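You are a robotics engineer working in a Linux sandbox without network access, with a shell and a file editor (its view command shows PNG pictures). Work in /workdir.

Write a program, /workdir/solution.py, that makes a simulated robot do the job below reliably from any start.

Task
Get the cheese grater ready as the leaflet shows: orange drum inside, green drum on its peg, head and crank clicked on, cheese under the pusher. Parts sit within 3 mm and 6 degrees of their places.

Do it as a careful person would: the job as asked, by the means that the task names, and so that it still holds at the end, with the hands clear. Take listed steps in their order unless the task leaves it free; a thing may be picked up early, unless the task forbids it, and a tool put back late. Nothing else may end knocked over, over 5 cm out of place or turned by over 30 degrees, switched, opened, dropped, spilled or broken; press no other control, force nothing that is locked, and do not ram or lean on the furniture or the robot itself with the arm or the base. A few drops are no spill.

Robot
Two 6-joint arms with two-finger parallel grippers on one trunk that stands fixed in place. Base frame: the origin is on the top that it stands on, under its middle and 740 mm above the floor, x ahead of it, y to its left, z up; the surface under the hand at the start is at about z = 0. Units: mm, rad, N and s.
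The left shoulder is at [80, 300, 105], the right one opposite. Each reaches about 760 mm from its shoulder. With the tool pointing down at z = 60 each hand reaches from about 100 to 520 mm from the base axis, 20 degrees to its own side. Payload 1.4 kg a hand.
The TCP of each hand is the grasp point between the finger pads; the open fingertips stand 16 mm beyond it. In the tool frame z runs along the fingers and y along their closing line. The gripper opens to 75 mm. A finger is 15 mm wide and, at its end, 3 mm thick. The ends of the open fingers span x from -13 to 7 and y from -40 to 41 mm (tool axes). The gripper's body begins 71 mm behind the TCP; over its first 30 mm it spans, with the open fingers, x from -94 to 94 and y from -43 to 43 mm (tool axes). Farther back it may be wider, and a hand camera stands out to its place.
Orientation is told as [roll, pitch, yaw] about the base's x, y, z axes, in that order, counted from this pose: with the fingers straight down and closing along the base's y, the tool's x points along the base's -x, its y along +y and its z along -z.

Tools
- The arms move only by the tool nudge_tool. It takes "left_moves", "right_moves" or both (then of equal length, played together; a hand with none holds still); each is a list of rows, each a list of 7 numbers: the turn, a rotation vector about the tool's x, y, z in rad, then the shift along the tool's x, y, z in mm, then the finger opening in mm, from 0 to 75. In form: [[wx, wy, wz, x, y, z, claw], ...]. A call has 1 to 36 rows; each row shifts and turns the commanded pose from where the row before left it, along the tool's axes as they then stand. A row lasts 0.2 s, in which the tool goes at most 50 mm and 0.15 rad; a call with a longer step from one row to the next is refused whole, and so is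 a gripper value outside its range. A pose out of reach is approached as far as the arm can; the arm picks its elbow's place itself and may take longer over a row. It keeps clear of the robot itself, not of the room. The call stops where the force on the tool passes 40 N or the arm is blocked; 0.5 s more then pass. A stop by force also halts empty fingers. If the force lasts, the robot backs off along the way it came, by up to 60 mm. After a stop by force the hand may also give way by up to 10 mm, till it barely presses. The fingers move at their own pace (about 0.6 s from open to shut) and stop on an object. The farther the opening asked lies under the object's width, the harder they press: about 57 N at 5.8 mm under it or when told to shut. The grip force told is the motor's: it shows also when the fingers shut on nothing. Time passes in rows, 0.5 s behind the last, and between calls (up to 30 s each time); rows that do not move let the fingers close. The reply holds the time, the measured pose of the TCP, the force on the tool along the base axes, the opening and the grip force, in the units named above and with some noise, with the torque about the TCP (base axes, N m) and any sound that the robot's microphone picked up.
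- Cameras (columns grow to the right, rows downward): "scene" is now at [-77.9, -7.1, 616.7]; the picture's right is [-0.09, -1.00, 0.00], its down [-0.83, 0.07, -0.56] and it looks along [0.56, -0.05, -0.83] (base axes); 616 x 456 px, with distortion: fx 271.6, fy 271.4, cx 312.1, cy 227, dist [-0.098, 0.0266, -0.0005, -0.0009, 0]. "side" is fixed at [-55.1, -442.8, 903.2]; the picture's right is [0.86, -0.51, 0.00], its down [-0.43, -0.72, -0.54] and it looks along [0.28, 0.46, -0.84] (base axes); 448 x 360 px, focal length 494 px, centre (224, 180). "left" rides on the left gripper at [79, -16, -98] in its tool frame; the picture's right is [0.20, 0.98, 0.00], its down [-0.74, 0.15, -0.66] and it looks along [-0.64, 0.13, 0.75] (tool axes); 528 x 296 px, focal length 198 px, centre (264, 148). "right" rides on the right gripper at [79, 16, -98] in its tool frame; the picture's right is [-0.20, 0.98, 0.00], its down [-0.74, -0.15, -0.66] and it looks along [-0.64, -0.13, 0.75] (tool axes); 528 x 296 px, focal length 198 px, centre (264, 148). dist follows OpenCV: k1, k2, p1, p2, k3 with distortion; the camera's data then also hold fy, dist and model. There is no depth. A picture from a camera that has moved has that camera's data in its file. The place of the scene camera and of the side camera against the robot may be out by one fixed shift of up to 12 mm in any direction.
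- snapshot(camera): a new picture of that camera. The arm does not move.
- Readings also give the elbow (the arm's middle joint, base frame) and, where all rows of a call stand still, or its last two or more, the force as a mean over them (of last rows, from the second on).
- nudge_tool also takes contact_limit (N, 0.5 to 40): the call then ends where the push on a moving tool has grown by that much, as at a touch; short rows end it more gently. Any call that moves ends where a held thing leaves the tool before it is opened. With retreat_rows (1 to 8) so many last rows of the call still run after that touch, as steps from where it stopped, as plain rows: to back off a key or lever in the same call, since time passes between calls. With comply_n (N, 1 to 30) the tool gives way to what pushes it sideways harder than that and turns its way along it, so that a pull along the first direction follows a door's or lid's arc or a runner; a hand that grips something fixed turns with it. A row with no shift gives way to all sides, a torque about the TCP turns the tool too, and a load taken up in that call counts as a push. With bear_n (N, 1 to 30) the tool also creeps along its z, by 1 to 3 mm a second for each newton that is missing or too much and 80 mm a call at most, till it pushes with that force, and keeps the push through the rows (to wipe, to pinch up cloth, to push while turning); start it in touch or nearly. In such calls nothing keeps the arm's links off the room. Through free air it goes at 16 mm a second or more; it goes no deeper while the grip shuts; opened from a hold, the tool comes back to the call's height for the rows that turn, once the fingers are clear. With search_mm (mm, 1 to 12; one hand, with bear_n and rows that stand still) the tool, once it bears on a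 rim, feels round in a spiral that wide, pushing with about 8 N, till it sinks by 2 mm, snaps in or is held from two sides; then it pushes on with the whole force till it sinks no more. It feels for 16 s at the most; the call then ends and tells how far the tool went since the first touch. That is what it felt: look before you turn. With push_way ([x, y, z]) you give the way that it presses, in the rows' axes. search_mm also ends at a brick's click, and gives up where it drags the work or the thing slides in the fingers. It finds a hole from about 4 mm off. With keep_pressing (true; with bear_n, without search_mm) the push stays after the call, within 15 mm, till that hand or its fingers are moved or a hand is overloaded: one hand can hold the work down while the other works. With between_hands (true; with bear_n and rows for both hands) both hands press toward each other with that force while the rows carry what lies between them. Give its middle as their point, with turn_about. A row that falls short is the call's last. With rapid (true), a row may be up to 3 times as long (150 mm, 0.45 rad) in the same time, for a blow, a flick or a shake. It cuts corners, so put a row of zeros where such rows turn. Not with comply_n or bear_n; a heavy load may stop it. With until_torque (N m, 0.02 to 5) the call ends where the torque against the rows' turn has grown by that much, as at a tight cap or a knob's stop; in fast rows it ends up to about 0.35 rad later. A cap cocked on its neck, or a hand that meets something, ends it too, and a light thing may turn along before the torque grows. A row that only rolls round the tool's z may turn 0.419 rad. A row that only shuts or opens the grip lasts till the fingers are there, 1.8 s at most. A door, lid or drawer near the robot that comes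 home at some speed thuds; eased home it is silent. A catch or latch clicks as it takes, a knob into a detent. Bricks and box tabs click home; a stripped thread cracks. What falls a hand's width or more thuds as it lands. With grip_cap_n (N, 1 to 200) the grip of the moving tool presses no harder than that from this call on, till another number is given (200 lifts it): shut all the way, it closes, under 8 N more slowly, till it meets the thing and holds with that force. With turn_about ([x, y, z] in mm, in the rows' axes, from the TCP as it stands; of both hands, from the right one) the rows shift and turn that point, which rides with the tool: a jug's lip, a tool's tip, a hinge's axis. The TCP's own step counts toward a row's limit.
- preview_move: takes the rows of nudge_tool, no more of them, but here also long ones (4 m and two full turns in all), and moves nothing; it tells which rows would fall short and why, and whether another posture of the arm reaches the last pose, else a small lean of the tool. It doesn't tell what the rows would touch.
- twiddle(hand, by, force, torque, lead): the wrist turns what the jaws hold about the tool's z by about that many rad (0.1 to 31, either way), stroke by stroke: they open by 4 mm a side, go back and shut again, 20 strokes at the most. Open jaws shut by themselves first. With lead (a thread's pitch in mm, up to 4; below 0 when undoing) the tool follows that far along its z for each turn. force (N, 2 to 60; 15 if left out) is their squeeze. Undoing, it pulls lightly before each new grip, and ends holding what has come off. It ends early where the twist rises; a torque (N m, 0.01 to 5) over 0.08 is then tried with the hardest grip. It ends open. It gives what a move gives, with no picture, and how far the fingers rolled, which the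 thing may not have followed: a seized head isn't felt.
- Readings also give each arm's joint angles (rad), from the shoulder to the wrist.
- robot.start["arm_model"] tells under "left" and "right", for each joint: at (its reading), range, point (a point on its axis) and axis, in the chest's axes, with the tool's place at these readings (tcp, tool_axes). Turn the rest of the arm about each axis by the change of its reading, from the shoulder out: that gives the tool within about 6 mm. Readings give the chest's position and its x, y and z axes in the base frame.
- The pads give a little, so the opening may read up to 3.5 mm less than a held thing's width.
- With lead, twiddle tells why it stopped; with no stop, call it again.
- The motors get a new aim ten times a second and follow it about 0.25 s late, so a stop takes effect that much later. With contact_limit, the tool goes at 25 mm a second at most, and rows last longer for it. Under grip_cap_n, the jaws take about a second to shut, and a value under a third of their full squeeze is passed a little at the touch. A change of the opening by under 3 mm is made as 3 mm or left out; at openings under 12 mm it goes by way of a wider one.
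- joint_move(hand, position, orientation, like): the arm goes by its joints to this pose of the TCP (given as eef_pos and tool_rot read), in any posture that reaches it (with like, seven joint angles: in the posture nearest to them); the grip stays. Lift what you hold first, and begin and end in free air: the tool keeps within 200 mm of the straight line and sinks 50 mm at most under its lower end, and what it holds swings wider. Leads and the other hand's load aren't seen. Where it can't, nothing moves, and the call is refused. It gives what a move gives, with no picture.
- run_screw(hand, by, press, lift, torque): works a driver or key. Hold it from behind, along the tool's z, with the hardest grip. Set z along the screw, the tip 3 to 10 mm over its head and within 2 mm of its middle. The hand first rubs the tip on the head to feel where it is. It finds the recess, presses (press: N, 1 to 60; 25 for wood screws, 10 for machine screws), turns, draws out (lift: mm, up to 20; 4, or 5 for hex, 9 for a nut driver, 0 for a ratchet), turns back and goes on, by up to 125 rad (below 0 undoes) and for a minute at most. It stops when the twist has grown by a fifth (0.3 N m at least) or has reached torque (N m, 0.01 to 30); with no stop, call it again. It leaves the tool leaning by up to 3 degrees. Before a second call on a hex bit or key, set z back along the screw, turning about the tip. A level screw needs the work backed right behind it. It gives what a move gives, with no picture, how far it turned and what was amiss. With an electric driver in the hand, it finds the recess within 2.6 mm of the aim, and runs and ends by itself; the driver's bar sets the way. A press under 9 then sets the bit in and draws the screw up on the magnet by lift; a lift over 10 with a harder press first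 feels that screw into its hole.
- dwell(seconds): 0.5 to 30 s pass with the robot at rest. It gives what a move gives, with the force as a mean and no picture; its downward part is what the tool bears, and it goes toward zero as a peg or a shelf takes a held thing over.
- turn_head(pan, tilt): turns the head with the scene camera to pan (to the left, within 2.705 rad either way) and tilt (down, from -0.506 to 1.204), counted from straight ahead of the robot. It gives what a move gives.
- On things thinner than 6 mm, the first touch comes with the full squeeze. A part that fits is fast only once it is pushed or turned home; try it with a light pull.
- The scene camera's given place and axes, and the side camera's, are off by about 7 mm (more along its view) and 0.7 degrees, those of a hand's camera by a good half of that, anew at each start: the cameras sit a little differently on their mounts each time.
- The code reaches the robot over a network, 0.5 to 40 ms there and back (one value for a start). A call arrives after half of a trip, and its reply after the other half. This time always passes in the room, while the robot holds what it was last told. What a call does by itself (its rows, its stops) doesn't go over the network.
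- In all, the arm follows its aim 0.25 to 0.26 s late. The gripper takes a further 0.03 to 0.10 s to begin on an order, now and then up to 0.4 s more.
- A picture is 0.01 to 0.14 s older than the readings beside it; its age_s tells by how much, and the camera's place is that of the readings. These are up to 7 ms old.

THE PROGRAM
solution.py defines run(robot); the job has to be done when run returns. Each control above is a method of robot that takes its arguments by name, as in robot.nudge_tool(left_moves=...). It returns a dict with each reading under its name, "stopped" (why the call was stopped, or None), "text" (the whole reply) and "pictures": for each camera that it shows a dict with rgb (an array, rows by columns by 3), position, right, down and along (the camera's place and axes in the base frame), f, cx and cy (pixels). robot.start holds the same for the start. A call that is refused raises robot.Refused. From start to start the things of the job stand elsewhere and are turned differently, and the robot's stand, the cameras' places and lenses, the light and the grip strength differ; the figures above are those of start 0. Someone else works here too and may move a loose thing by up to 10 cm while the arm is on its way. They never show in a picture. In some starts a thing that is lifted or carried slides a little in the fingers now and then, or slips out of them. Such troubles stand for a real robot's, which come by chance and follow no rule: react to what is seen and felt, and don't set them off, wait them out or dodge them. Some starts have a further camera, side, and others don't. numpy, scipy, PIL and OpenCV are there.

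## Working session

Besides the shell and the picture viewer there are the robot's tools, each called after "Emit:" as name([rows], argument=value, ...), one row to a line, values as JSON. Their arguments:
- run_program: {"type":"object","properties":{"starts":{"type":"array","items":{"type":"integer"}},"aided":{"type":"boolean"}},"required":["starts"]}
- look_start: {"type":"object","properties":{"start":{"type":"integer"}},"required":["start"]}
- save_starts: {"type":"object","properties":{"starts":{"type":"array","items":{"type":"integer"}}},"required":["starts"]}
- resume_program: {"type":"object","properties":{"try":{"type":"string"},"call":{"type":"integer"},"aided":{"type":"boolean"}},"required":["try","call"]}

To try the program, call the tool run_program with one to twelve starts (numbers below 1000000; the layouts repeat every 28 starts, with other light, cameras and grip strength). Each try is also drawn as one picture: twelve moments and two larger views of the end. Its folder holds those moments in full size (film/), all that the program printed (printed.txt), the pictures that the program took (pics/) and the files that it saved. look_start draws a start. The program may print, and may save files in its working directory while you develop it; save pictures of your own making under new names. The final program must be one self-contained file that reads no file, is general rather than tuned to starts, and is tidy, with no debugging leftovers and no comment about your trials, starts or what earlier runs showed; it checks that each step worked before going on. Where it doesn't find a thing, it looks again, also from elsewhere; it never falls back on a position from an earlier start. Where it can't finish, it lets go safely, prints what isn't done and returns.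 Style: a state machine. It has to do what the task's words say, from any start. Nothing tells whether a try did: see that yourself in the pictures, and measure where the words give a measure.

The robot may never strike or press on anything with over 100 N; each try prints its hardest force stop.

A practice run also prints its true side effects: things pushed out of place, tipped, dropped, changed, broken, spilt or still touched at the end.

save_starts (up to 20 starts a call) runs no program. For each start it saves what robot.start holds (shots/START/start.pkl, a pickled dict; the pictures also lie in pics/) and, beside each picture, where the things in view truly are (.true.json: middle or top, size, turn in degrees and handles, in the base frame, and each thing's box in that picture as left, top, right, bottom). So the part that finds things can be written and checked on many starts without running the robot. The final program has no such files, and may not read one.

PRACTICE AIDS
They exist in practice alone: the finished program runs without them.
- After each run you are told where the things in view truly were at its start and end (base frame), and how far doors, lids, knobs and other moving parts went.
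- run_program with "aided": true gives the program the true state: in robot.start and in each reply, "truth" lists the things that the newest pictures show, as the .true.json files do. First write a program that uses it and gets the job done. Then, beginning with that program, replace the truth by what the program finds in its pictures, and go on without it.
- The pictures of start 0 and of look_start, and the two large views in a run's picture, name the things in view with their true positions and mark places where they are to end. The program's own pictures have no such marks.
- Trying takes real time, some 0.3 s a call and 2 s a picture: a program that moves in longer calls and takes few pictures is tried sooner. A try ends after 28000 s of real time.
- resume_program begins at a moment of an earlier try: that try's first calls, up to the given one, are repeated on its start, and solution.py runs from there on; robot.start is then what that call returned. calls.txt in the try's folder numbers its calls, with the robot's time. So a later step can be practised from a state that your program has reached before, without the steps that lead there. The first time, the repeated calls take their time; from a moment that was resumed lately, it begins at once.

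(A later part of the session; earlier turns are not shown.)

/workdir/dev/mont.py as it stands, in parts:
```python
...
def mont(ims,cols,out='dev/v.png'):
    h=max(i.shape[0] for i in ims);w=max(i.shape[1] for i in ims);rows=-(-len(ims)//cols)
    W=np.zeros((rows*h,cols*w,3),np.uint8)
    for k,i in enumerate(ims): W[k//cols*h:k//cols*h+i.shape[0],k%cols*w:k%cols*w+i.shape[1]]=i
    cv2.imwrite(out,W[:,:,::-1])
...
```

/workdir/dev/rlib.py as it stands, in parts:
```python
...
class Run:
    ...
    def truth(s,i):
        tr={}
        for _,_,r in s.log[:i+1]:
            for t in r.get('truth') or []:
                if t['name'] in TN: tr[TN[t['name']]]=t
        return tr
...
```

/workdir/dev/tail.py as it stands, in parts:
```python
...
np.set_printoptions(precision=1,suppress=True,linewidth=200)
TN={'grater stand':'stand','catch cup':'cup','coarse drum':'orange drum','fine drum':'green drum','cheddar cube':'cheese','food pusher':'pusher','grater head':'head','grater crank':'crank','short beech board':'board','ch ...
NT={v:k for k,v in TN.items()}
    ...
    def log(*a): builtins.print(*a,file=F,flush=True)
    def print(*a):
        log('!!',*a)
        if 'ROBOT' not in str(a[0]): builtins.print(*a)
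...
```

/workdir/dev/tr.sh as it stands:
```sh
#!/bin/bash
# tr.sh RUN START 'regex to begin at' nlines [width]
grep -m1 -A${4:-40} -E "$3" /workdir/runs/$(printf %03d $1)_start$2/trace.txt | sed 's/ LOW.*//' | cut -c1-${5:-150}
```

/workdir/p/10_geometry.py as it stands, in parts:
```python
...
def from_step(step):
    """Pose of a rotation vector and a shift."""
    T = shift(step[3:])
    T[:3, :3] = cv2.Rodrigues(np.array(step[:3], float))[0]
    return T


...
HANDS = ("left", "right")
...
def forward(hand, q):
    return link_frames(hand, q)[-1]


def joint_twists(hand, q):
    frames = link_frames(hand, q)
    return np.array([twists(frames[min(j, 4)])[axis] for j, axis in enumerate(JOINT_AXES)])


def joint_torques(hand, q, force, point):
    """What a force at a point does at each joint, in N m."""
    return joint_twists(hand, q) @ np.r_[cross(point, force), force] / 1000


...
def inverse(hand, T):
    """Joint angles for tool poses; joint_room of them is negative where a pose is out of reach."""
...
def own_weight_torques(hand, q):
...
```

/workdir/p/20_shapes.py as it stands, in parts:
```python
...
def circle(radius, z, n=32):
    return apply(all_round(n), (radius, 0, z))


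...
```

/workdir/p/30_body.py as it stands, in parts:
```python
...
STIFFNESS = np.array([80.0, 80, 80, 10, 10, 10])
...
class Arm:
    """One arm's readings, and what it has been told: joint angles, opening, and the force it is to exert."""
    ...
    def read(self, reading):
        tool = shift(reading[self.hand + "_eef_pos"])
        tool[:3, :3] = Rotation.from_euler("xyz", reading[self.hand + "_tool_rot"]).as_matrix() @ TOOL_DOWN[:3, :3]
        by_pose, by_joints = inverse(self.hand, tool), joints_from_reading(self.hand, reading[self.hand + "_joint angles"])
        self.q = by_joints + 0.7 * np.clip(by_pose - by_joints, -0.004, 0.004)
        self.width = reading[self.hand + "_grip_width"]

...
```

View /workdir/runs/020_start3/film.png

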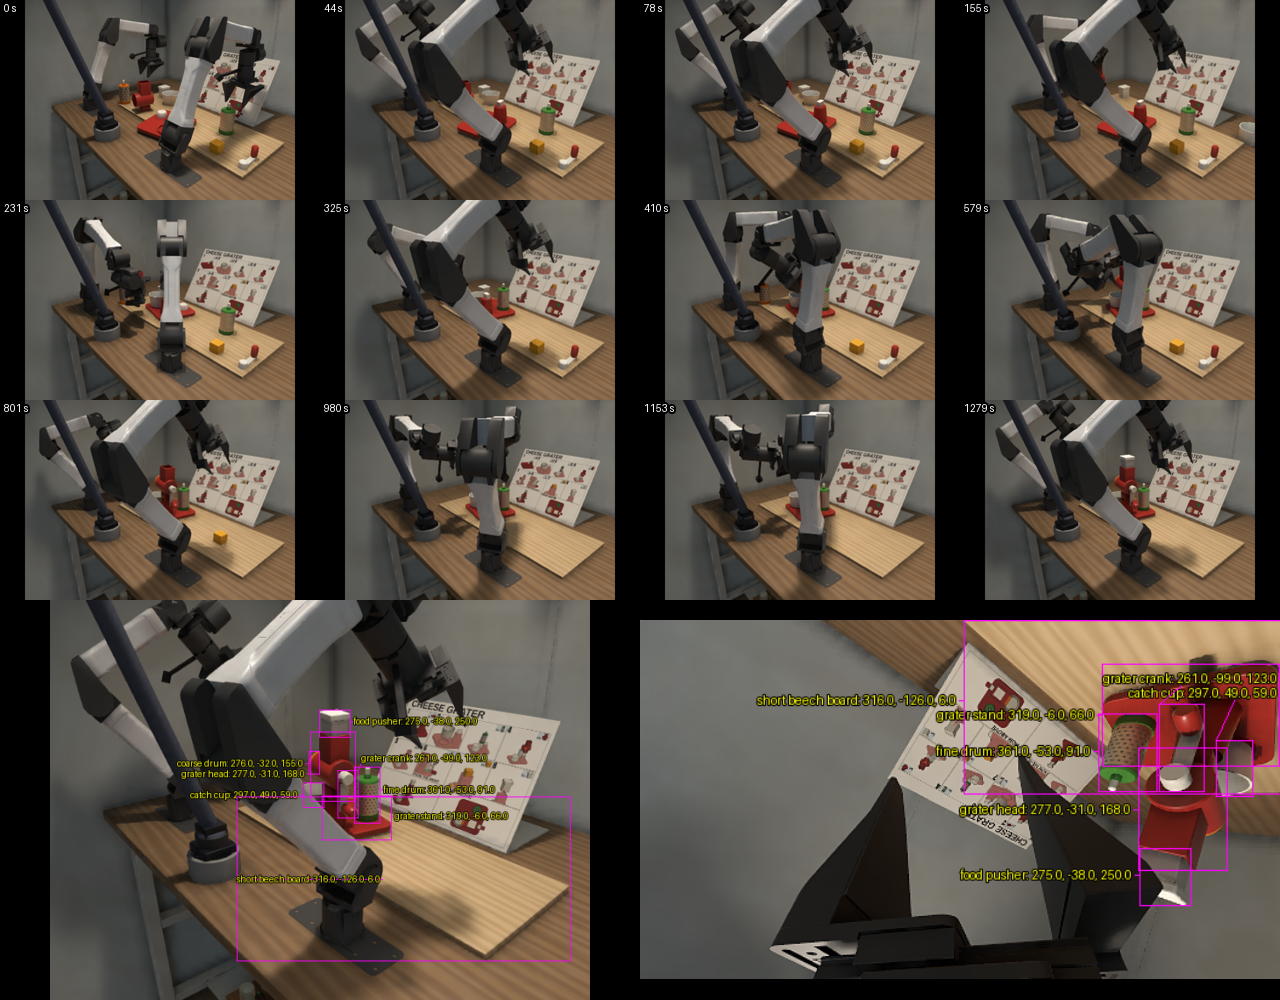

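```bash
cd /workdir; dev/tr.sh 20 3 'TAKE.*orange.*seated=True' 400 | grep -v '] head\|  ft ' | sed 's/ err.*tilt/ tilt/; s/orange drum/od/' | head -110
```

```text
TAKE [270] t=469 cpu=73 od left seated=True cost 1.2 w58 at(-5.7 0.0 -0.7) z(0.6 -0.3 -0.7)->(-0.0 -0.7 -0.7) (216.2 -183.7 43.7)->(299.5 34.
  [273] od 0.72/221 tilt 91.8/91
  [275] od 0.71/221 tilt 91.9/91
  [277] od 0.70/216 tilt 91.9/91
  [279] od 0.72/255 tilt 93.0/91
  [281] od 0.75/251 tilt 92.9/91
  [282] claw left 0 -> 56.7 force 57.7
  [284] od 0.71/239 tilt 93.4/92
FIT [284] t=491 cpu=75
  [289] od 0.72/398 aside(-4.3 1.2 2.3) out 127.6 ang 2.3 TRUE(30.9 123.4 2.3) tilt 90.1/90
    line up
  [292] od 0.69/381 aside(-0.0 0.0 -1.7) out 94.3 ang 1.0 TRUE(26.9 89.4 -1.7) tilt 90.5/90
  [295] od 0.73/369 aside(0.6 -0.2 -0.7) out 89.0 ang 0.4 TRUE(26.9 84.4 -0.7) tilt 90.5/90
  [298] od 0.77/319 aside(-1.4 0.4 0.9) out 75.3 ang 0.3 TRUE(20.9 71.4 0.3) tilt 90.6/90
  [301] od 0.75/313 aside(-2.0 0.6 1.5) out 61.3 ang 0.1 TRUE(16.9 58.4 0.3) tilt 90.4/90
  [304] od 0.75/302 aside(-2.4 0.7 1.6) out 50.6 ang 0.5 TRUE(12.9 48.4 1.3) tilt 90.9/91
  [308] od 0.74/302 aside(-2.1 0.6 1.5) out 47.3 ang 0.4 TRUE(12.9 45.4 1.3) tilt 90.8/90
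  [311] od 0.75/296 aside(-2.3 0.6 1.3) out 36.5 ang 0.8 TRUE(8.9 35.4 1.3) tilt 91.2/91
  [315] od 0.74/294 aside(-2.1 0.6 1.4) out 32.6 ang 0.5 TRUE(7.9 31.4 1.3) tilt 90.7/90
  [318] od 0.74/286 aside(-2.1 0.6 -0.6) out 21.4 ang 0.4 TRUE(4.9 20.4 -0.7) tilt 90.8/90
  [321] od 0.74/279 aside(-1.9 0.5 -0.5) out 9.0 ang 0.2 TRUE(1.9 9.4 -0.7) tilt 90.6/90
  [324] od 0.71/272 aside(-0.9 0.3 -0.7) out 2.8 ang 0.8 TRUE(0.9 2.4 -0.7) tilt 90.8/90
  [328] od 0.71/274 aside(-1.3 0.4 -0.6) out 2.6 ang 0.8 TRUE(-0.1 2.4 -0.7) tilt 91.0/91
    push 2.5
  [332] od 0.71/269 aside(0.0 -0.0 0.6) out 1.9 ang 0.6 TRUE(-0.0 1.4 -0.7) tilt 90.7/90
    push 4.0
  [336] od 0.73/259 aside(0.5 -0.2 0.4) out 1.9 ang 0.2 TRUE(-0.1 2.4 -0.7) tilt 91.5/91
    push 4.0
  [340] od 0.75/252 aside(0.6 -0.2 0.6) out 1.9 ang 0.3 TRUE(0.9 1.4 -0.7) tilt 91.7/92
    push 4.0
  [344] od 0.72/261 aside(0.5 -0.2 0.6) out 2.1 ang 0.3 TRUE(0.9 2.4 -0.7) tilt 91.8/92
RELEASE [345] t=600 cpu=86
  [347] claw left 75 -> 74.6 force 0.1
  [350] od 0.78/232 aside(1.1 -0.3 0.6) out 2.6 ang 1.0 TRUE(0.9 2.4 -0.7) tilt 90.9/91
CHOOSE [350] t=604 cpu=87
TAKE [350] t=604 cpu=87 crank right seated=True cost 3.4 w26 at(-1.6 -0.9 20.3) z(0.2 0.1 -1.0)->(0.4 0.9 -0.2) (215.5 -453.1 13.5)->(271.1 -69.0 156.
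  [354] crank 0.85/88 tilt 1.3/0
  [356] crank 0.86/159 tilt 0.4/0
  [358] crank 0.93/166 tilt 0.7/0
  [360] crank 0.90/160 tilt 0.7/0
  [361] claw right 0 -> 24.7 force 58.0
  [363] crank 0.89/121 tilt 0.9/0
FIT [363] t=625 cpu=88
  [365] od 0.85/130 aside(0.8 -0.2 0.9) out 2.5 ang 1.2 TRUE(0.9 2.4 -0.7) tilt 90.5/91
  [367] od 0.87/122 aside(-0.9 0.2 2.8) out 2.6 ang 1.6 TRUE(0.9 2.4 -0.7) tilt 89.9/91
  [369] od 0.74/151 aside(-0.7 0.1 1.8) out 2.2 ang 1.2 TRUE(0.9 2.4 -0.7) tilt 90.2/91
  [371] od 0.71/153 aside(-0.6 0.1 1.6) out 2.1 ang 1.1 TRUE(0.9 2.4 -0.7) tilt 90.3/91
  [373] od 0.71/153 aside(-0.6 0.1 1.4) out 2.0 ang 1.1 TRUE(0.9 2.4 -0.7) tilt 90.4/91
  [375] claw left 0 -> 56.7 force 57.4
  [379] crank 0.80/124 aside(0.5 -0.2 2.3) out 43.3 ang 0.8 TRUE(-9.5 -36.9 -1.1) tilt 90.7/93
    line up
  [382] crank 0.78/131 aside(0.2 -0.0 -0.5) out 29.5 ang 0.4 TRUE(-6.5 -23.9 -3.1) tilt 91.1/93
  [385] crank 0.77/129 aside(-0.6 0.2 -2.2) out 27.9 ang 0.5 TRUE(-6.5 -21.9 -5.1) tilt 91.0/93
  [388] crank 0.78/134 aside(-0.1 0.1 -1.7) out 24.7 ang 0.5 TRUE(-5.5 -17.9 -4.1) tilt 91.4/94
  [391] crank 0.78/133 aside(0.9 -0.2 -1.6) out 24.2 ang 0.4 TRUE(-3.5 -16.9 -4.1) tilt 91.2/94
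  [394] crank 0.78/131 aside(1.3 -0.3 0.8) out 23.5 ang 0.4 TRUE(-3.5 -16.9 -2.1) tilt 91.6/94
  [397] crank 0.75/135 aside(0.4 -0.1 -0.8) out 13.3 ang 0.2 TRUE(-1.5 -6.9 -3.1) tilt 91.4/94
  [401] crank 0.77/136 aside(-0.4 0.1 -0.1) out 13.0 ang 0.5 TRUE(-1.5 -5.9 -2.1) tilt 91.3/94
    push 2.5
  [405] crank 0.78/136 aside(-0.6 0.1 0.6) out 11.4 ang 0.9 TRUE(-1.5 -2.9 -2.1) tilt 91.6/94
    push 2.5
  [409] crank 0.79/138 aside(-0.5 0.1 0.1) out 9.7 ang 0.6 TRUE(-1.5 -1.9 -2.1) tilt 91.2/94
    push 2.5
  [413] crank 0.78/137 aside(-0.3 0.1 -1.4) out 8.2 ang 0.6 TRUE(-0.5 -0.9 -3.1) tilt 91.3/94
    push 2.5
  [417] crank 0.77/135 aside(0.0 0.0 -1.8) out 7.3 ang 0.7 TRUE(-0.5 0.1 -3.1) tilt 91.1/94
    push 6.0
  [421] crank 0.79/163 aside(-0.2 0.1 -2.0) out 6.2 ang 2.4 TRUE(-0.5 1.1 -3.1) tilt 89.2/92
    push 10.9
  [425] crank 0.79/169 aside(-0.3 0.1 -2.0) out 5.3 ang 2.0 TRUE(-0.5 1.1 -3.1) tilt 89.6/92
    push 17.8
!!   [426] ROBOT None ['heard: snap']
  [428] crank 0.80/172 aside(0.4 -0.1 -1.9) out 4.4 ang 1.8 TRUE(0.5 2.1 -3.1) tilt 89.8/92
RELEASE [429] t=736 cpu=98
  [431] claw right 48 -> 47.6 force 0.0
  [434] claw left 75 -> 74.6 force 0.0
  [437] crank 0.69/124 aside(0.7 -0.2 -0.7) out 4.4 ang 1.8 TRUE(0.5 2.1 -3.1) tilt 90.4/92
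CHOOSE [437] t=745 cpu=98
TAKE [437] t=745 cpu=98 cheese right seated=True cost 1.0 w36 at(0.0 0.0 41.0) z(0.0 0.0 -1.0)->(0.2 1.0 0.0) (225.4 -346.5 12.6)->(285.7 -11.6 204.4)
  [440] cheese 0.00/70 tilt 0.3/0
  [444] cheese 0.03/146 tilt 0.3/0
!! take: the cheese is not where it was
RECOVER [444] t=758 cpu=99
  [447] claw right 58 -> 57.7 force 0.0
SURVEY [448] t=764 cpu=99
  [479] od 0.88/335 aside(-0.5 0.1 0.3) out 1.1 ang 0.9 TRUE(0.9 1.4 -0.7) tilt 91.3/92
  [479] green drum 0.68/935 aside(-0.7 -0.5 0.0) out 0.0 ang 0.2 TRUE(-1.0 0.0 0.5) tilt 0.2/0
  [479] crank 0.75/384 aside(0.4 -0.1 0.4) out 1.6 ang 1.4 TRUE(0.5 2.1 -3.1) tilt 92.1/92
  [479] cheese 0.03/280 tilt 0.3/0
  [479] cup 0.80/762 aside(-0.1 -0.5 0.0) out 0.2 ang 0.1 TRUE(0.7 -0.4 0.0) tilt 0.1/0
  [479] pusher 0.77/522 tilt 0.8/0
  [479] stand 0.82/874 tilt 0.1/0
CHOOSE [479] t=837 cpu=107
TAKE [479] t=837 cpu=107 cheese right seated=True cost 1.2 w36 at(3.4 0.0 40.4) z(0.0 0.3 -0.9)->(0.2 0.9 -0.3) (283.7 -317.7 12.5)->(287.1 -13.1 204.
  [481] cheese 0.82/56 tilt 0.3/0
  [483] cheese 0.91/80 tilt 0.4/0
  [484] claw right 0 -> 35.6 force 7.5
  [486] cheese 0.92/83 tilt 1.1/0
FIT [486] t=854 cpu=108
  [491] cheese 0.79/150 aside(0.1 -0.4 -0.0) out 81.0 ang 3.0 TRUE(-0.1 -6.0 80.1) tilt 2.9/92
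    line up
  [494] cheese 0.66/148 aside(-0.5 -1.7 -0.1) out 66.5 ang 0.6 TRUE(-0.1 -6.0 66.1) tilt 2.5/92
  [497] cheese 0.61/135 aside(0.7 -0.8 -0.0) out 61.6 ang 0.4 TRUE(0.9 -5.0 61.1) tilt 2.3/91
  [500] cheese 0.79/73 aside(0.1 -1.5 -0.1) out 54.7 ang 1.0 TRUE(-0.1 -6.0 54.1) tilt 2.8/92
  [504] cheese 0.80/73 aside(-2.1 -1.5 -0.1) out 54.7 ang 0.7 TRUE(-2.1 -5.0 55.1) tilt 2.3/92
  [508] cheese 0.77/73 aside(-1.4 -1.3 -0.0) out 53.7 ang 0.5 TRUE(-1.1 -5.0 54.1) tilt 2.3/92
  [512] cheese 0.80/63 aside(-1.5 -0.0 -0.0) out 49.1 ang 0.2 TRUE(-2.1 -3.0 49.1) tilt 1.9/91
  [515] cheese 0.77/51 aside(-1.5 -0.8 -0.0) out 43.1 ang 1.1 TRUE(-2.1 -3.0 43.1) tilt 2.7/92
  [519] cheese 0.76/53 aside(-2.2 -2.0 -0.1) out 44.0 ang 0.9 TRUE(-3.1 -5.0 44.1) tilt 2.5/92
    line up
```

```bash
cd /workdir; dev/tr.sh 20 10 'TAKE.*crank.*seated=True' 75 | grep -v ' ft \|END' | sed 's/ dyaw.*tilt/ tilt/; s/orange drum/od/' | head -62; grep -B1 -A1 "claw right 0" runs/020_start5/trace.txt | tail -8 | cut -c1-150; grep "TAKE.*crank" runs/020_start[57]/trace.txt | cut -c25-200
```

```text
TAKE [501] t=952 cpu=121 crank right seated=True cost 2.9 w26 at(-3.2 -1.8 19.7) z(0.2 0.3 -0.9)->(0.4 0.9 -0.3) (279.2 -497.3 1.9)->(256.3 -125.4 157
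  [503] crank 0.89/101 err(2.6 -0.6 2.2) tilt 0.6/0
  [505] crank 0.89/124 err(2.8 -0.5 2.6) tilt 0.9/0
  [506] claw right 0 -> 24.5 force 53.5
  [508] crank 0.80/130 err(3.1 -0.5 5.4) tilt 10.7/12
FIT [508] t=963 cpu=122
  [510] od 0.81/178 aside(0.2 -0.0 0.1) out 2.8 ang 0.7 TRUE(-0.3 2.4 -1.7) err(3.8 0.3 3.2) tilt 91.6/92
  [512] od 0.80/238 aside(0.5 -0.1 0.2) out 3.0 ang 0.7 TRUE(-0.3 2.4 -1.7) err(4.0 0.5 3.1) tilt 91.7/92
  [513] claw left 0 -> 55.5 force 53.6
  [517] crank 0.88/127 aside(-2.9 0.5 2.8) out 41.7 ang 1.0 TRUE(-12.1 -36.1 -3.1) err(3.2 -2.4 2.6) tilt 93.0/94
  [517] head 0.84/177 aside(-1.2 0.5 0.0) out 0.5 ang 2.3 TRUE(0.4 -2.2 1.1) err(2.7 -0.4 1.7) tilt 2.5/2
    line up
  [520] crank 0.86/126 aside(1.4 -0.2 -1.4) out 29.4 ang 0.4 TRUE(-5.1 -25.1 -6.1) err(2.8 -2.4 2.2) tilt 92.5/94
  [520] head 0.87/170 aside(-1.1 0.6 0.0) out 0.6 ang 2.3 TRUE(0.4 -2.2 1.1) err(2.7 -0.5 1.7) tilt 2.5/2
  [523] crank 0.84/126 aside(0.6 -0.0 -2.0) out 25.3 ang 0.7 TRUE(-5.1 -21.1 -6.1) err(2.7 -2.1 1.8) tilt 92.5/93
  [523] head 0.87/171 aside(-1.0 0.7 0.0) out 0.6 ang 2.3 TRUE(0.4 -2.2 1.1) err(2.7 -0.4 1.7) tilt 2.5/2
  [526] crank 0.80/128 aside(0.6 -0.1 -0.7) out 22.8 ang 0.2 TRUE(-4.1 -18.1 -5.1) err(2.7 -2.7 2.3) tilt 92.5/93
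  [526] head 0.88/173 aside(-1.0 0.7 0.0) out 0.7 ang 2.3 TRUE(0.4 -2.2 1.1) err(2.7 -0.3 1.8) tilt 2.5/2
  [529] crank 0.83/127 aside(0.2 -0.0 -0.7) out 10.0 ang 0.2 TRUE(-2.1 -5.1 -4.1) err(3.0 -3.0 1.9) tilt 92.4/93
  [529] head 0.84/194 aside(-0.9 0.7 0.0) out 0.8 ang 2.3 TRUE(0.4 -2.2 1.1) err(2.8 -0.3 1.8) tilt 2.4/2
  [532] crank 0.88/127 aside(0.3 -0.0 -1.3) out 2.8 ang 0.8 TRUE(-0.1 0.9 -4.1) err(2.9 -2.2 1.8) tilt 92.0/93
  [532] head 0.86/197 aside(-0.8 0.7 0.0) out 0.8 ang 2.4 TRUE(0.4 -2.2 1.1) err(3.0 -0.2 1.9) tilt 2.4/2
  [536] crank 0.89/127 aside(0.3 -0.0 -1.6) out 2.7 ang 0.9 TRUE(0.9 1.9 -5.1) err(2.5 -3.1 2.6) tilt 92.0/93
  [536] head 0.85/196 aside(-0.7 0.8 0.0) out 0.8 ang 2.4 TRUE(0.4 -2.2 1.1) err(3.5 -0.1 1.9) tilt 2.5/2
    push 2.5
  [540] crank 0.88/127 aside(0.0 0.1 -1.6) out 2.1 ang 1.1 TRUE(-0.1 1.9 -4.1) err(2.8 -2.5 1.7) tilt 92.0/93
  [540] head 0.84/194 aside(-0.7 0.8 0.0) out 0.8 ang 2.4 TRUE(1.4 -2.2 1.1) err(2.7 -0.1 2.0) tilt 2.4/2
    push 6.0
  [544] crank 0.88/129 aside(-0.1 0.1 -1.4) out 1.5 ang 0.9 TRUE(0.9 2.9 -4.1) err(1.9 -2.7 1.9) tilt 92.1/92
  [544] head 0.85/196 aside(-0.6 0.8 0.0) out 0.8 ang 2.3 TRUE(1.4 -2.2 1.1) err(2.9 0.0 1.9) tilt 2.4/2
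    push 10.9
  [548] crank 0.85/131 aside(-0.1 0.1 -1.3) out 1.5 ang 0.8 TRUE(0.9 2.9 -4.1) err(2.0 -2.5 1.9) tilt 92.4/92
  [548] head 0.84/194 aside(-0.6 0.8 0.0) out 0.7 ang 2.3 TRUE(1.4 -2.2 1.1) err(2.9 0.1 1.8) tilt 2.3/2
    push 17.8
!!   [549] ROBOT None ['heard: snap']
  [551] crank 0.87/132 aside(-0.2 0.1 -0.7) out 0.4 ang 1.1 TRUE(0.9 3.9 -4.1) err(2.2 -2.3 2.5) tilt 92.5/92
  [551] head 0.86/206 aside(-0.7 0.8 0.0) out 0.7 ang 2.3 TRUE(1.4 -2.2 1.1) err(2.9 0.2 1.7) tilt 2.3/2
RELEASE [552] t=1037 cpu=129
  [554] claw right 48 -> 48.4 force 0.1
  [557] claw left 75 -> 75.0 force 0.1
  [560] crank 0.82/114 aside(-0.5 0.1 -0.0) out 1.2 ang 1.5 TRUE(0.9 3.9 -3.1) err(2.0 -3.1 2.3) tilt 92.2/92
CHOOSE [560] t=1046 cpu=130
TAKE [560] t=1046 cpu=130 od left seated=True cost 1.1 w58 at(-5.7 0.0 -0.7) z(-0.2 -0.7 -0.7)->(-0.2 -0.7 -0.7) (281.0 -16.9 160.9)->(279.7 
  [563] od 0.85/178 aside(1.2 -0.3 1.8) out 4.9 ang 1.6 TRUE(0.7 3.4 -1.7) err(4.1 2.0 4.4) tilt 90.4/92
  [565] od 0.79/238 aside(1.3 -0.3 1.7) out 4.6 ang 1.8 TRUE(0.7 3.4 -1.7) err(3.9 1.7 4.1) tilt 90.2/92
  [567] od 0.80/245 aside(1.2 -0.3 1.9) out 4.7 ang 1.9 TRUE(0.7 3.4 -1.7) err(3.9 1.7 4.2) tilt 90.1/92
  [568] claw left 0 -> 55.8 force 53.9
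  [570] od 0.82/232 aside(-8.2 1.6 2.4) out 107.6 ang 5.9 TRUE(2.0 6.3 0.3) err(4.0 3.6 5.6) tilt 87.3/90
FIT [570] t=1060 cpu=131
  [574] od 0.55/387 aside(-7.2 1.5 1.6) out 108.9 ang 4.6 TRUE(2.0 6.4 -0.7) err(4.9 3.9 5.5) tilt 88.4/91
  [574] head 0.19/183 aside(-0.7 0.8 0.0) out 0.6 ang 2.2 TRUE(-0.3 -0.6 1.1) err(-10.1 -97.7 1.6) tilt 2.2/0
  [578] od 0.47/480 aside(-7.3 1.5 2.1) out 108.8 ang 4.8 TRUE(2.0 6.4 -0.7) err(4.8 3.8 5.9) tilt 88.1/91
  [578] head 0.21/534 aside(-0.7 0.8 0.0) out 0.6 ang 2.2 TRUE(-0.3 -0.6 1.1) err(-10.1 -97.7 1.6) tilt 2.2/0
!! fit: the head is not where it was
RECOVER [578] t=1068 cpu=135
  [582] claw left 75 -> 74.7 force 0.0
SURVEY [583] t=1079 cpu=135
  [615] green drum 0.07/980 aside(-0.4 2.1 0.0) out 0.2 ang 0.2 TRUE(-0.6 0.9 0.5) err(-7.9 -86.8 0.9) tilt 0.3/0
  [615] cheese 0.91/300 err(4.1 -0.0 0.2) tilt 0.6/0
  [615] pusher 0.73/506 err(2.0 0.6 -0.8) tilt 0.1/0
  [615] cup 0.06/740 aside(-0.5 -0.5 0.0) out -0.1 ang 0.5 TRUE(0.7 -0.9 0.0) err(-19.9 -93.8 1.7) tilt 0.6/0
  [615] crank 0.07/436 aside(-0.4 0.1 0.0) out 1.1 ang 1.5 TRUE(3.9 0.4 0.9) err(-9.2 -101.1 -0.7) tilt 92.2/89
--
!!   [695] ROBOT None ["right hand out of reach, approached as far as the arm can: row 1 (row 1: the arm would meet the robot's body; short by 27.0 mm
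  [696] claw right 0 -> 0.0 force 36.3
!! take: the fingers missed the crank
--
!!   [740] ROBOT None ["right hand out of reach, approached as far as the arm can: row 1 (row 1: the arm would meet the robot's body; short by 26.0 mm
  [741] claw right 0 -> 0.0 force 33.9
!! take: the fingers missed the crank
t:TAKE [617] t=954 cpu=124 crank right seated=False cost 9.1 w22 at(65.3 0.0 37.0) z(-0.0 -0.0 -1.0)->(0.0 0.0 -1.0) (158.0 -253.8 13.3)->(202.7 -224.2 12.0)
t:TAKE [637] t=981 cpu=126 crank right seated=True cost 3.3 w26 at(-3.7 0.0 19.7) z(0.3 -0.2 -0.9)->(0.2 0.9 -0.4) (204.7 -223.9 12.9)->(245.7 -103.1 156.7)
t:TAKE [682] t=1073 cpu=136 crank right seated=True cost 4.9 w26 at(-5.3 0.0 18.8) z(0.5 -0.3 -0.8)->(0.2 0.8 -0.6) (230.6 -239.1 13.2)->(244.8 -102.8 156.9)
t:TAKE [731] t=1170 cpu=146 crank right seated=True cost 6.5 w26 at(-5.3 0.0 18.8) z(0.5 -0.3 -0.8)->(0.2 0.8 -0.6) (230.4 -239.3 13.0)->(244.7 -102.8 157.0)
t:TAKE [432] t=793 cpu=104 crank right seated=True cost 5.5 w26 at(-4.6 -2.6 18.8) z(0.4 0.4 -0.8)->(0.5 0.7 -0.5) (130.3 -394.0 13.3)->(225.6 -100.5 156.6)
t:TAKE [479] t=907 cpu=126 crank right seated=False cost 9.3 w22 at(65.3 0.0 37.0) z(-0.0 0.0 -1.0)->(0.0 0.0 -1.0) (176.2 -354.2 12.9)->(380.0 -256.6 12.0)
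t:TAKE [496] t=937 cpu=128 crank right seated=True cost 3.4 w26 at(-3.7 0.0 19.7) z(0.0 0.4 -0.9)->(0.2 0.9 -0.4) (379.4 -257.6 12.8)->(226.2 -100.4 156.6)
```

```bash
cd /workdir/dev; RAW=1.3 python3 rlib.py 20 3 360:crank:70 363:crank:70 379:crank:70 428:crank:70
```

```text
(no output)
```

View /workdir/dev/v.png

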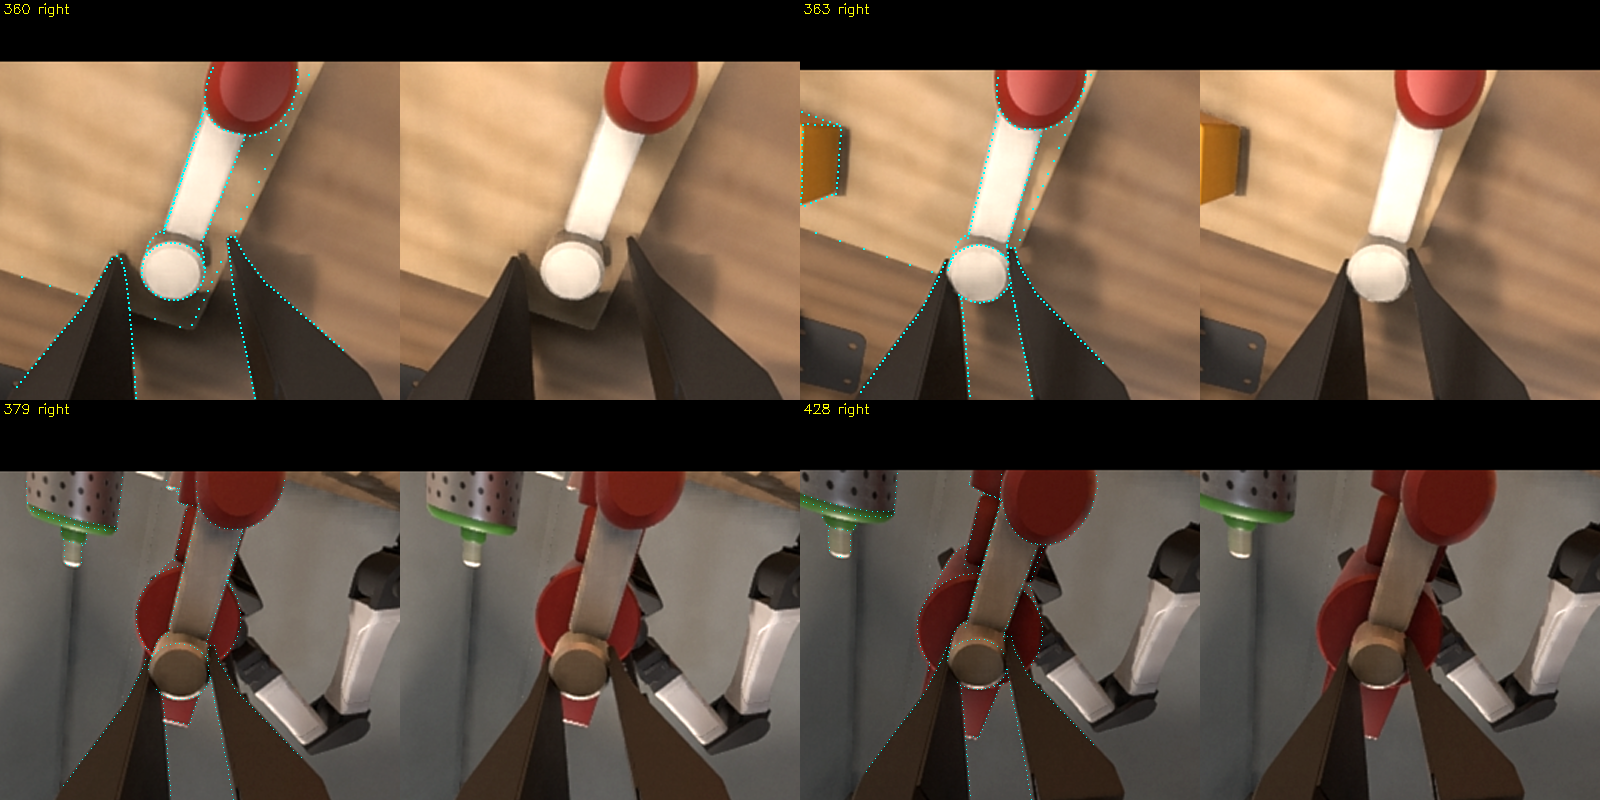

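```bash
cd /workdir; f() { grep -v ' ft \|END' | sed 's/ err.*tilt/ tilt/; s/orange drum/od/; s/aside//' | cut -c1-140; }; grep -B22 -A2 "release: the orange" runs/020_start10/trace.txt | f; echo ----5;  dev/tr.sh 20 5 'TAKE.*orange.*seated=True' 75 | grep -v '] head' | f | head -36
```

```text
  [354] green drum 0.63/1008 (-0.4 1.8 0.0) out 0.4 ang 0.4 TRUE(-0.8 2.2 0.5) tilt 0.5/0
  [354] cheese 0.91/302 tilt 0.6/0
  [354] pusher 0.77/501 tilt 0.4/0
  [354] cup 0.78/998 (-0.1 -0.2 0.0) out 0.6 ang 0.4 TRUE(-0.4 -1.0 0.0) tilt 0.5/0
  [354] crank 0.87/447 tilt 0.4/0
  [354] head 0.86/1779 (-0.4 0.7 0.0) out 0.0 ang 1.3 TRUE(-0.2 -0.9 0.1) tilt 1.4/1
  [354] stand 0.91/1044 tilt 0.3/0
  [354] od 0.17/672 tilt 91.7/91
CHOOSE [354] t=682 cpu=89
TAKE [354] t=682 cpu=91 od left seated=False cost 5.1 w54 at(-6.0 0.0 76.0) z(0.1 0.0 -1.0)->(-0.0 -0.0 -1.0) (541.4 241.7 28.3)->(327.6 359
  [356] od 0.83/152 tilt 92.1/91
  [358] od 0.72/243 tilt 92.2/91
  [360] od 0.76/238 tilt 92.2/91
  [361] claw left 0 -> 53.0 force 53.7
  [363] od 0.74/218 tilt 92.4/92
SET_ASIDE [363] t=704 cpu=92
  [365] od 0.76/219 tilt 90.6/90
  [367] od 0.75/220 tilt 91.0/90
RELEASE [368] t=713 cpu=92
  [370] claw left 75 -> 75.0 force 0.1
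  [373] od 0.24/201 tilt 90.7/91
  [377] od 0.25/325 tilt 90.8/91
!! release: the od is not where it was
RECOVER [377] t=717 cpu=93
SURVEY [378] t=719 cpu=93
----5
TAKE [278] t=469 cpu=70 od left seated=True cost 1.7 w58 at(-7.3 0.0 1.6) z(0.4 -0.2 -0.9)->(0.7 -0.6 -0.5) (344.3 201.6 42.6)->(269.0 6.9 1
  [281] od 0.72/216 tilt 91.7/91
  [283] od 0.52/299 tilt 91.9/91
  [284] claw left 0 -> 55.5 force 50.4
  [286] od 0.57/283 tilt 92.4/92
FIT [286] t=484 cpu=71
  [290] od 0.67/395 (-0.2 0.1 -0.3) out 123.8 ang 0.6 TRUE(27.7 119.4 -0.7) tilt 89.4/89
    line up
  [293] od 0.66/371 (-1.6 0.4 -3.2) out 88.7 ang 0.7 TRUE(18.7 85.4 -3.7) tilt 90.1/90
  [296] od 0.67/367 (0.1 -0.0 -3.3) out 88.0 ang 0.2 TRUE(19.7 84.4 -3.7) tilt 90.3/90
  [299] od 0.66/362 (-0.5 0.1 -0.2) out 85.4 ang 0.1 TRUE(18.7 81.4 -0.7) tilt 90.1/90
  [302] od 0.71/311 (-0.7 0.2 -0.5) out 73.3 ang 0.3 TRUE(15.7 70.4 -0.7) tilt 90.5/90
  [305] od 0.70/280 (-0.8 0.2 -0.3) out 60.9 ang 0.1 TRUE(12.7 58.4 -0.7) tilt 90.2/90
  [308] od 0.67/268 (-0.8 0.2 -0.3) out 48.6 ang 0.3 TRUE(9.7 46.4 -0.7) tilt 90.4/90
  [311] od 0.72/259 (-0.8 0.2 0.4) out 35.2 ang 0.2 TRUE(6.7 33.4 0.3) tilt 90.4/90
  [314] od 0.70/247 (-0.6 0.1 0.2) out 25.4 ang 0.7 TRUE(4.7 24.4 -0.7) tilt 90.5/90
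  [318] od 0.68/248 (-0.6 0.1 0.7) out 22.5 ang 0.3 TRUE(4.7 21.4 0.3) tilt 90.6/90
  [321] od 0.71/233 (-0.7 0.1 0.0) out 11.7 ang 0.6 TRUE(1.7 10.4 -0.7) tilt 90.8/91
  [325] od 0.73/233 (-1.0 0.2 0.2) out 9.1 ang 0.3 TRUE(1.7 8.4 -0.7) tilt 90.6/90
  [328] od 0.75/234 (1.1 -0.2 0.4) out 5.5 ang 1.0 TRUE(1.7 4.4 0.3) tilt 91.0/91
  [332] od 0.72/231 (0.9 -0.2 0.3) out 5.7 ang 0.8 TRUE(1.7 4.4 0.3) tilt 91.2/91
    push 2.5
  [336] od 0.73/229 (0.3 -0.1 0.8) out 5.1 ang 0.5 TRUE(1.7 5.4 0.3) tilt 91.1/91
    push 4.0
  [340] od 0.74/229 (-0.6 0.1 1.2) out 4.5 ang 0.7 TRUE(0.7 4.4 0.3) tilt 91.3/91
    push 4.0
  [344] od 0.75/230 (-0.3 0.1 1.2) out 4.5 ang 0.9 TRUE(0.7 5.4 0.3) tilt 91.4/91
    push 4.0
  [348] od 0.75/231 (-0.3 0.0 1.0) out 5.7 ang 0.3 TRUE(0.7 5.4 1.3) tilt 91.5/91
    line up
  [352] od 0.64/376 (-1.6 0.1 8.3) out 89.1 ang 0.5 TRUE(16.7 86.4 11.3) tilt 91.4/91
  [355] od 0.66/373 (-1.1 0.2 0.7) out 87.7 ang 0.2 TRUE(16.7 85.4 3.3) tilt 92.0/92
  [358] od 0.63/346 (1.6 -0.1 -9.1) out 82.6 ang 2.1 TRUE(17.7 80.4 -5.7) tilt 93.5/93
    line up
  [362] od 0.67/370 (-0.8 0.0 4.2) out 90.1 ang 0.5 TRUE(17.7 87.4 6.3) tilt 91.2/91
  [365] od 0.68/371 (0.6 -0.1 -1.7) out 88.5 ang 0.2 TRUE(18.7 85.4 0.3) tilt 91.8/92
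```

```bash
cd /workdir/dev; cat > t8.py <<'E'
from rlib import *
R=Run(20,10); last=None
for i in range(300,420):
    t=R.truth(i)['orange drum']['centre']
    if t!=last: print(i,R.log[i][2].get('clock'),t,end='; ')
    last=t
print()
def lags(R):
    D={h:[] for h in HANDS}
    for h in HANDS:
        a=Arm(h,R.log[0][2]); T=forward(h,a.q); cw=np.zeros(6); aim=a.q
        for i,(n,kw,r) in enumerate(R.log):
            if n!='nudge_tool': continue
            q0=a.q; a.read(r); aim0=aim
            for row in kw.get(h+'_moves',[]):
                T=T@from_step(row[:6]); new=inverse(h,T); cw=np.clip(cw+(new-aim)/0.02,-1,1); aim=new
            if r['stopped'] or any(k.startswith(h) and 'reach' in k for k in r): T=forward(h,a.q); aim=a.q; continue
            if h+'_moves' in kw: D[h].append(np.r_[i,len(kw[h+'_moves']),a.width,kw[h+'_moves'][-1][6],aim-a.q,cw,own_weight_torques(h,a.q),a.q-q0,aim-aim0,a.q])
    return {h:np.array(d) for h,d in D.items()}
if __name__=='__main__':
  ims=[]
  for st in (5,3):
    for h,D in lags(Run(20,st)).items():
        for j in range(6):
            im=np.full((240,260,3),255,np.uint8); sx=[40,10,10,60,100,40][j]
            for k in range(-4,5): cv2.line(im,(0,120+k*30),(260,120+k*30),(220,220,220) if k else (120,120,120))
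            cv2.line(im,(130,0),(130,240),(120,120,120))
            for r in D:
                if abs(r[10+j])>.95 and abs(r[22+j])>.004: cv2.circle(im,(int(130+sx*(r[16+j] if 0<j<5 else r[34+j])),int(120-3000*r[4+j])),2,(255,0,0) if r[10+j]>0 else (0,0,255),-1 if r[3]>0 else 1)
            ims.append(lab(im,f'{st} {h} j{j+1}'))
  mont(ims,6,'v.png')
E
python3 t8.py
```

```text
300 None [221.0, 211.0, 118.0]; 301 576.1 [472.0, 286.0, 88.0]; 302 577.7 [495.0, 310.0, 72.0]; 304 579.7 [497.0, 311.0, 39.0]; 306 581.8 [497.0, 311.0, 28.0]; 308 584.1 [498.0, 311.0, 28.0]; 318 599.1 [497.0, 311.0, 28.0]; 319 601.2 [528.0, 302.0, 28.0]; 320 602.1 [539.0, 301.0, 28.0]; 361 701.4 [538.0, 301.0, 27.0]; 362 703.6 [539.0, 301.0, 69.0]; 364 708.8 [379.0, 389.0, 70.0]; 366 710.7 [375.0, 388.0, 37.0]; 368 712.8 [377.0, 388.0, 29.0]; 370 715.1 [372.0, 398.0, 28.0]; 371 717.0 [366.0, 408.0, 28.0]; 416 812.8 [365.0, 409.0, 28.0]; 417 814.9 [364.0, 409.0, 72.0]; 419 822.5 [295.0, 44.0, 157.0]; 
```

View /workdir/dev/v.png

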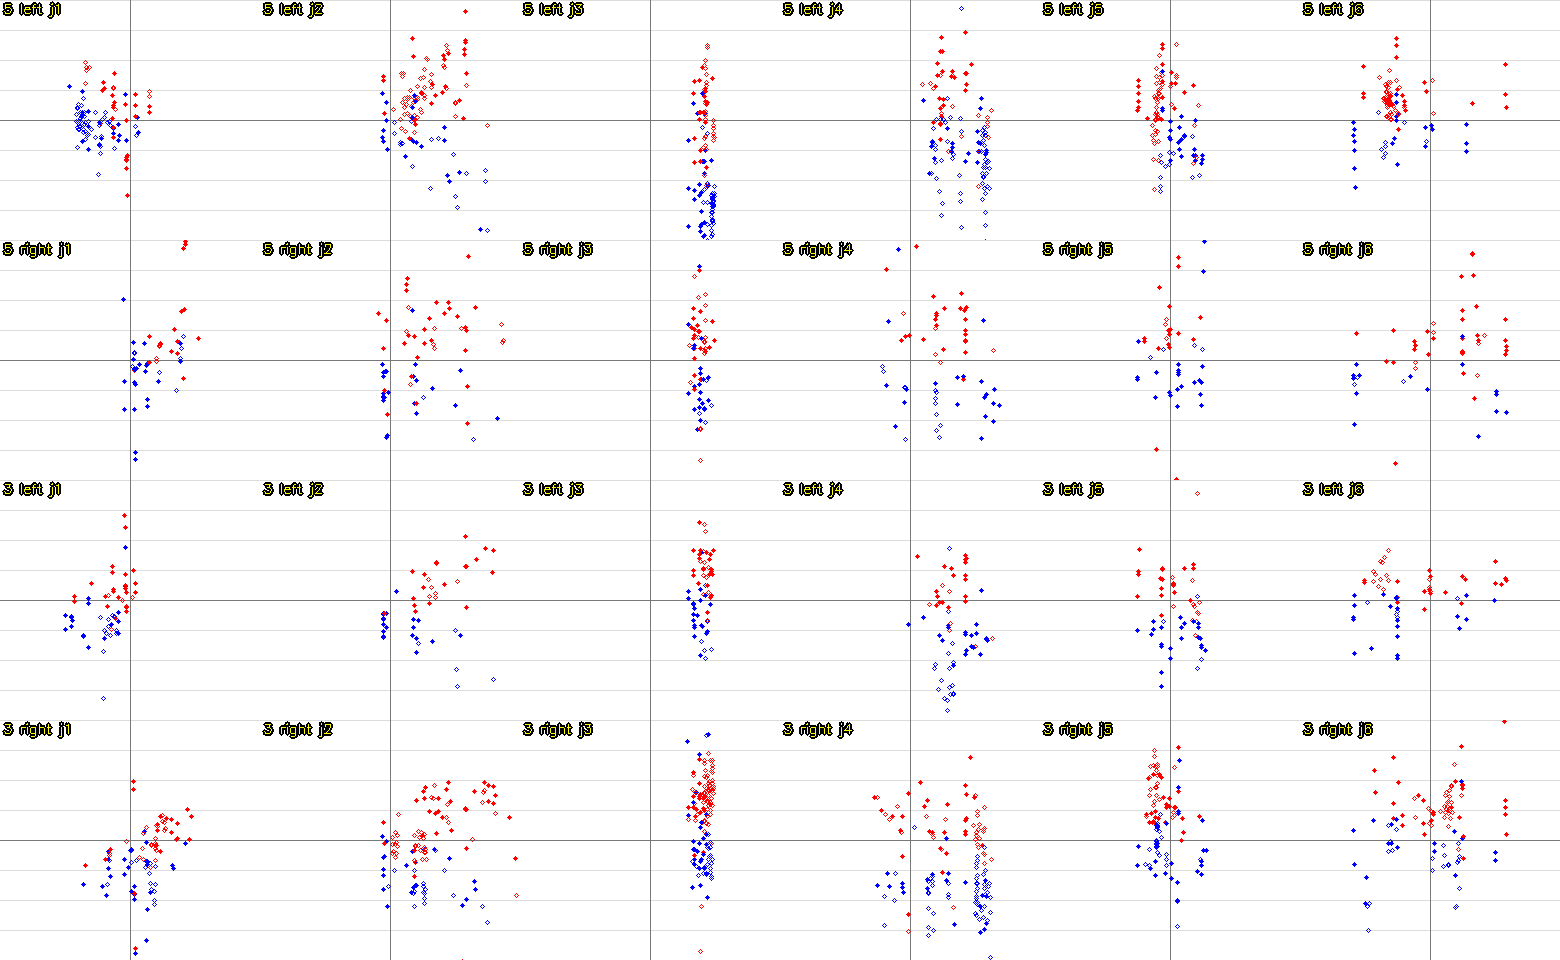

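```bash
cd /workdir/dev; sed -i '2,7d' t8.py; cat > t9.py <<'E'
from t8 import *
ims=[]
for st,h in ((5,'left'),(3,'right')):
    R=Run(20,st); D=lags(R)[h]; L=[]
    for r in D:
        rep=R.log[int(r[0])][2]; q=r[34:40]; F=np.array(rep[h+'_ft_force']); M=np.array(rep[h+'_ft_torque'])
        L.append(-(joint_torques(h,q,F,forward(h,q)[:3,3])+joint_twists(h,q)[:,:3]@M)/STIFFNESS)
    for j in range(6):
        im=np.full((240,520,3),255,np.uint8)
        for k in range(-4,5): cv2.line(im,(0,120+k*30),(520,120+k*30),(220,220,220) if k else (120,120,120))
        for n,(r,l) in enumerate(zip(D,L)):
            x=int(n*520/len(D)); cv2.circle(im,(x,int(120-3000*(r[4+j]-l[j]))),2,(0,0,0) if r[3] else (0,160,0),-1)
            if abs(r[10+j])>.95: cv2.circle(im,(x,int(120-3000*l[j])),1,(255,0,0) if r[10+j]>0 else (0,0,255),-1)
        ims.append(lab(im,f'{st} {h} j{j+1}'))
mont(ims,3,'v.png')
E
python3 t9.py
```

```text
(no output)
```

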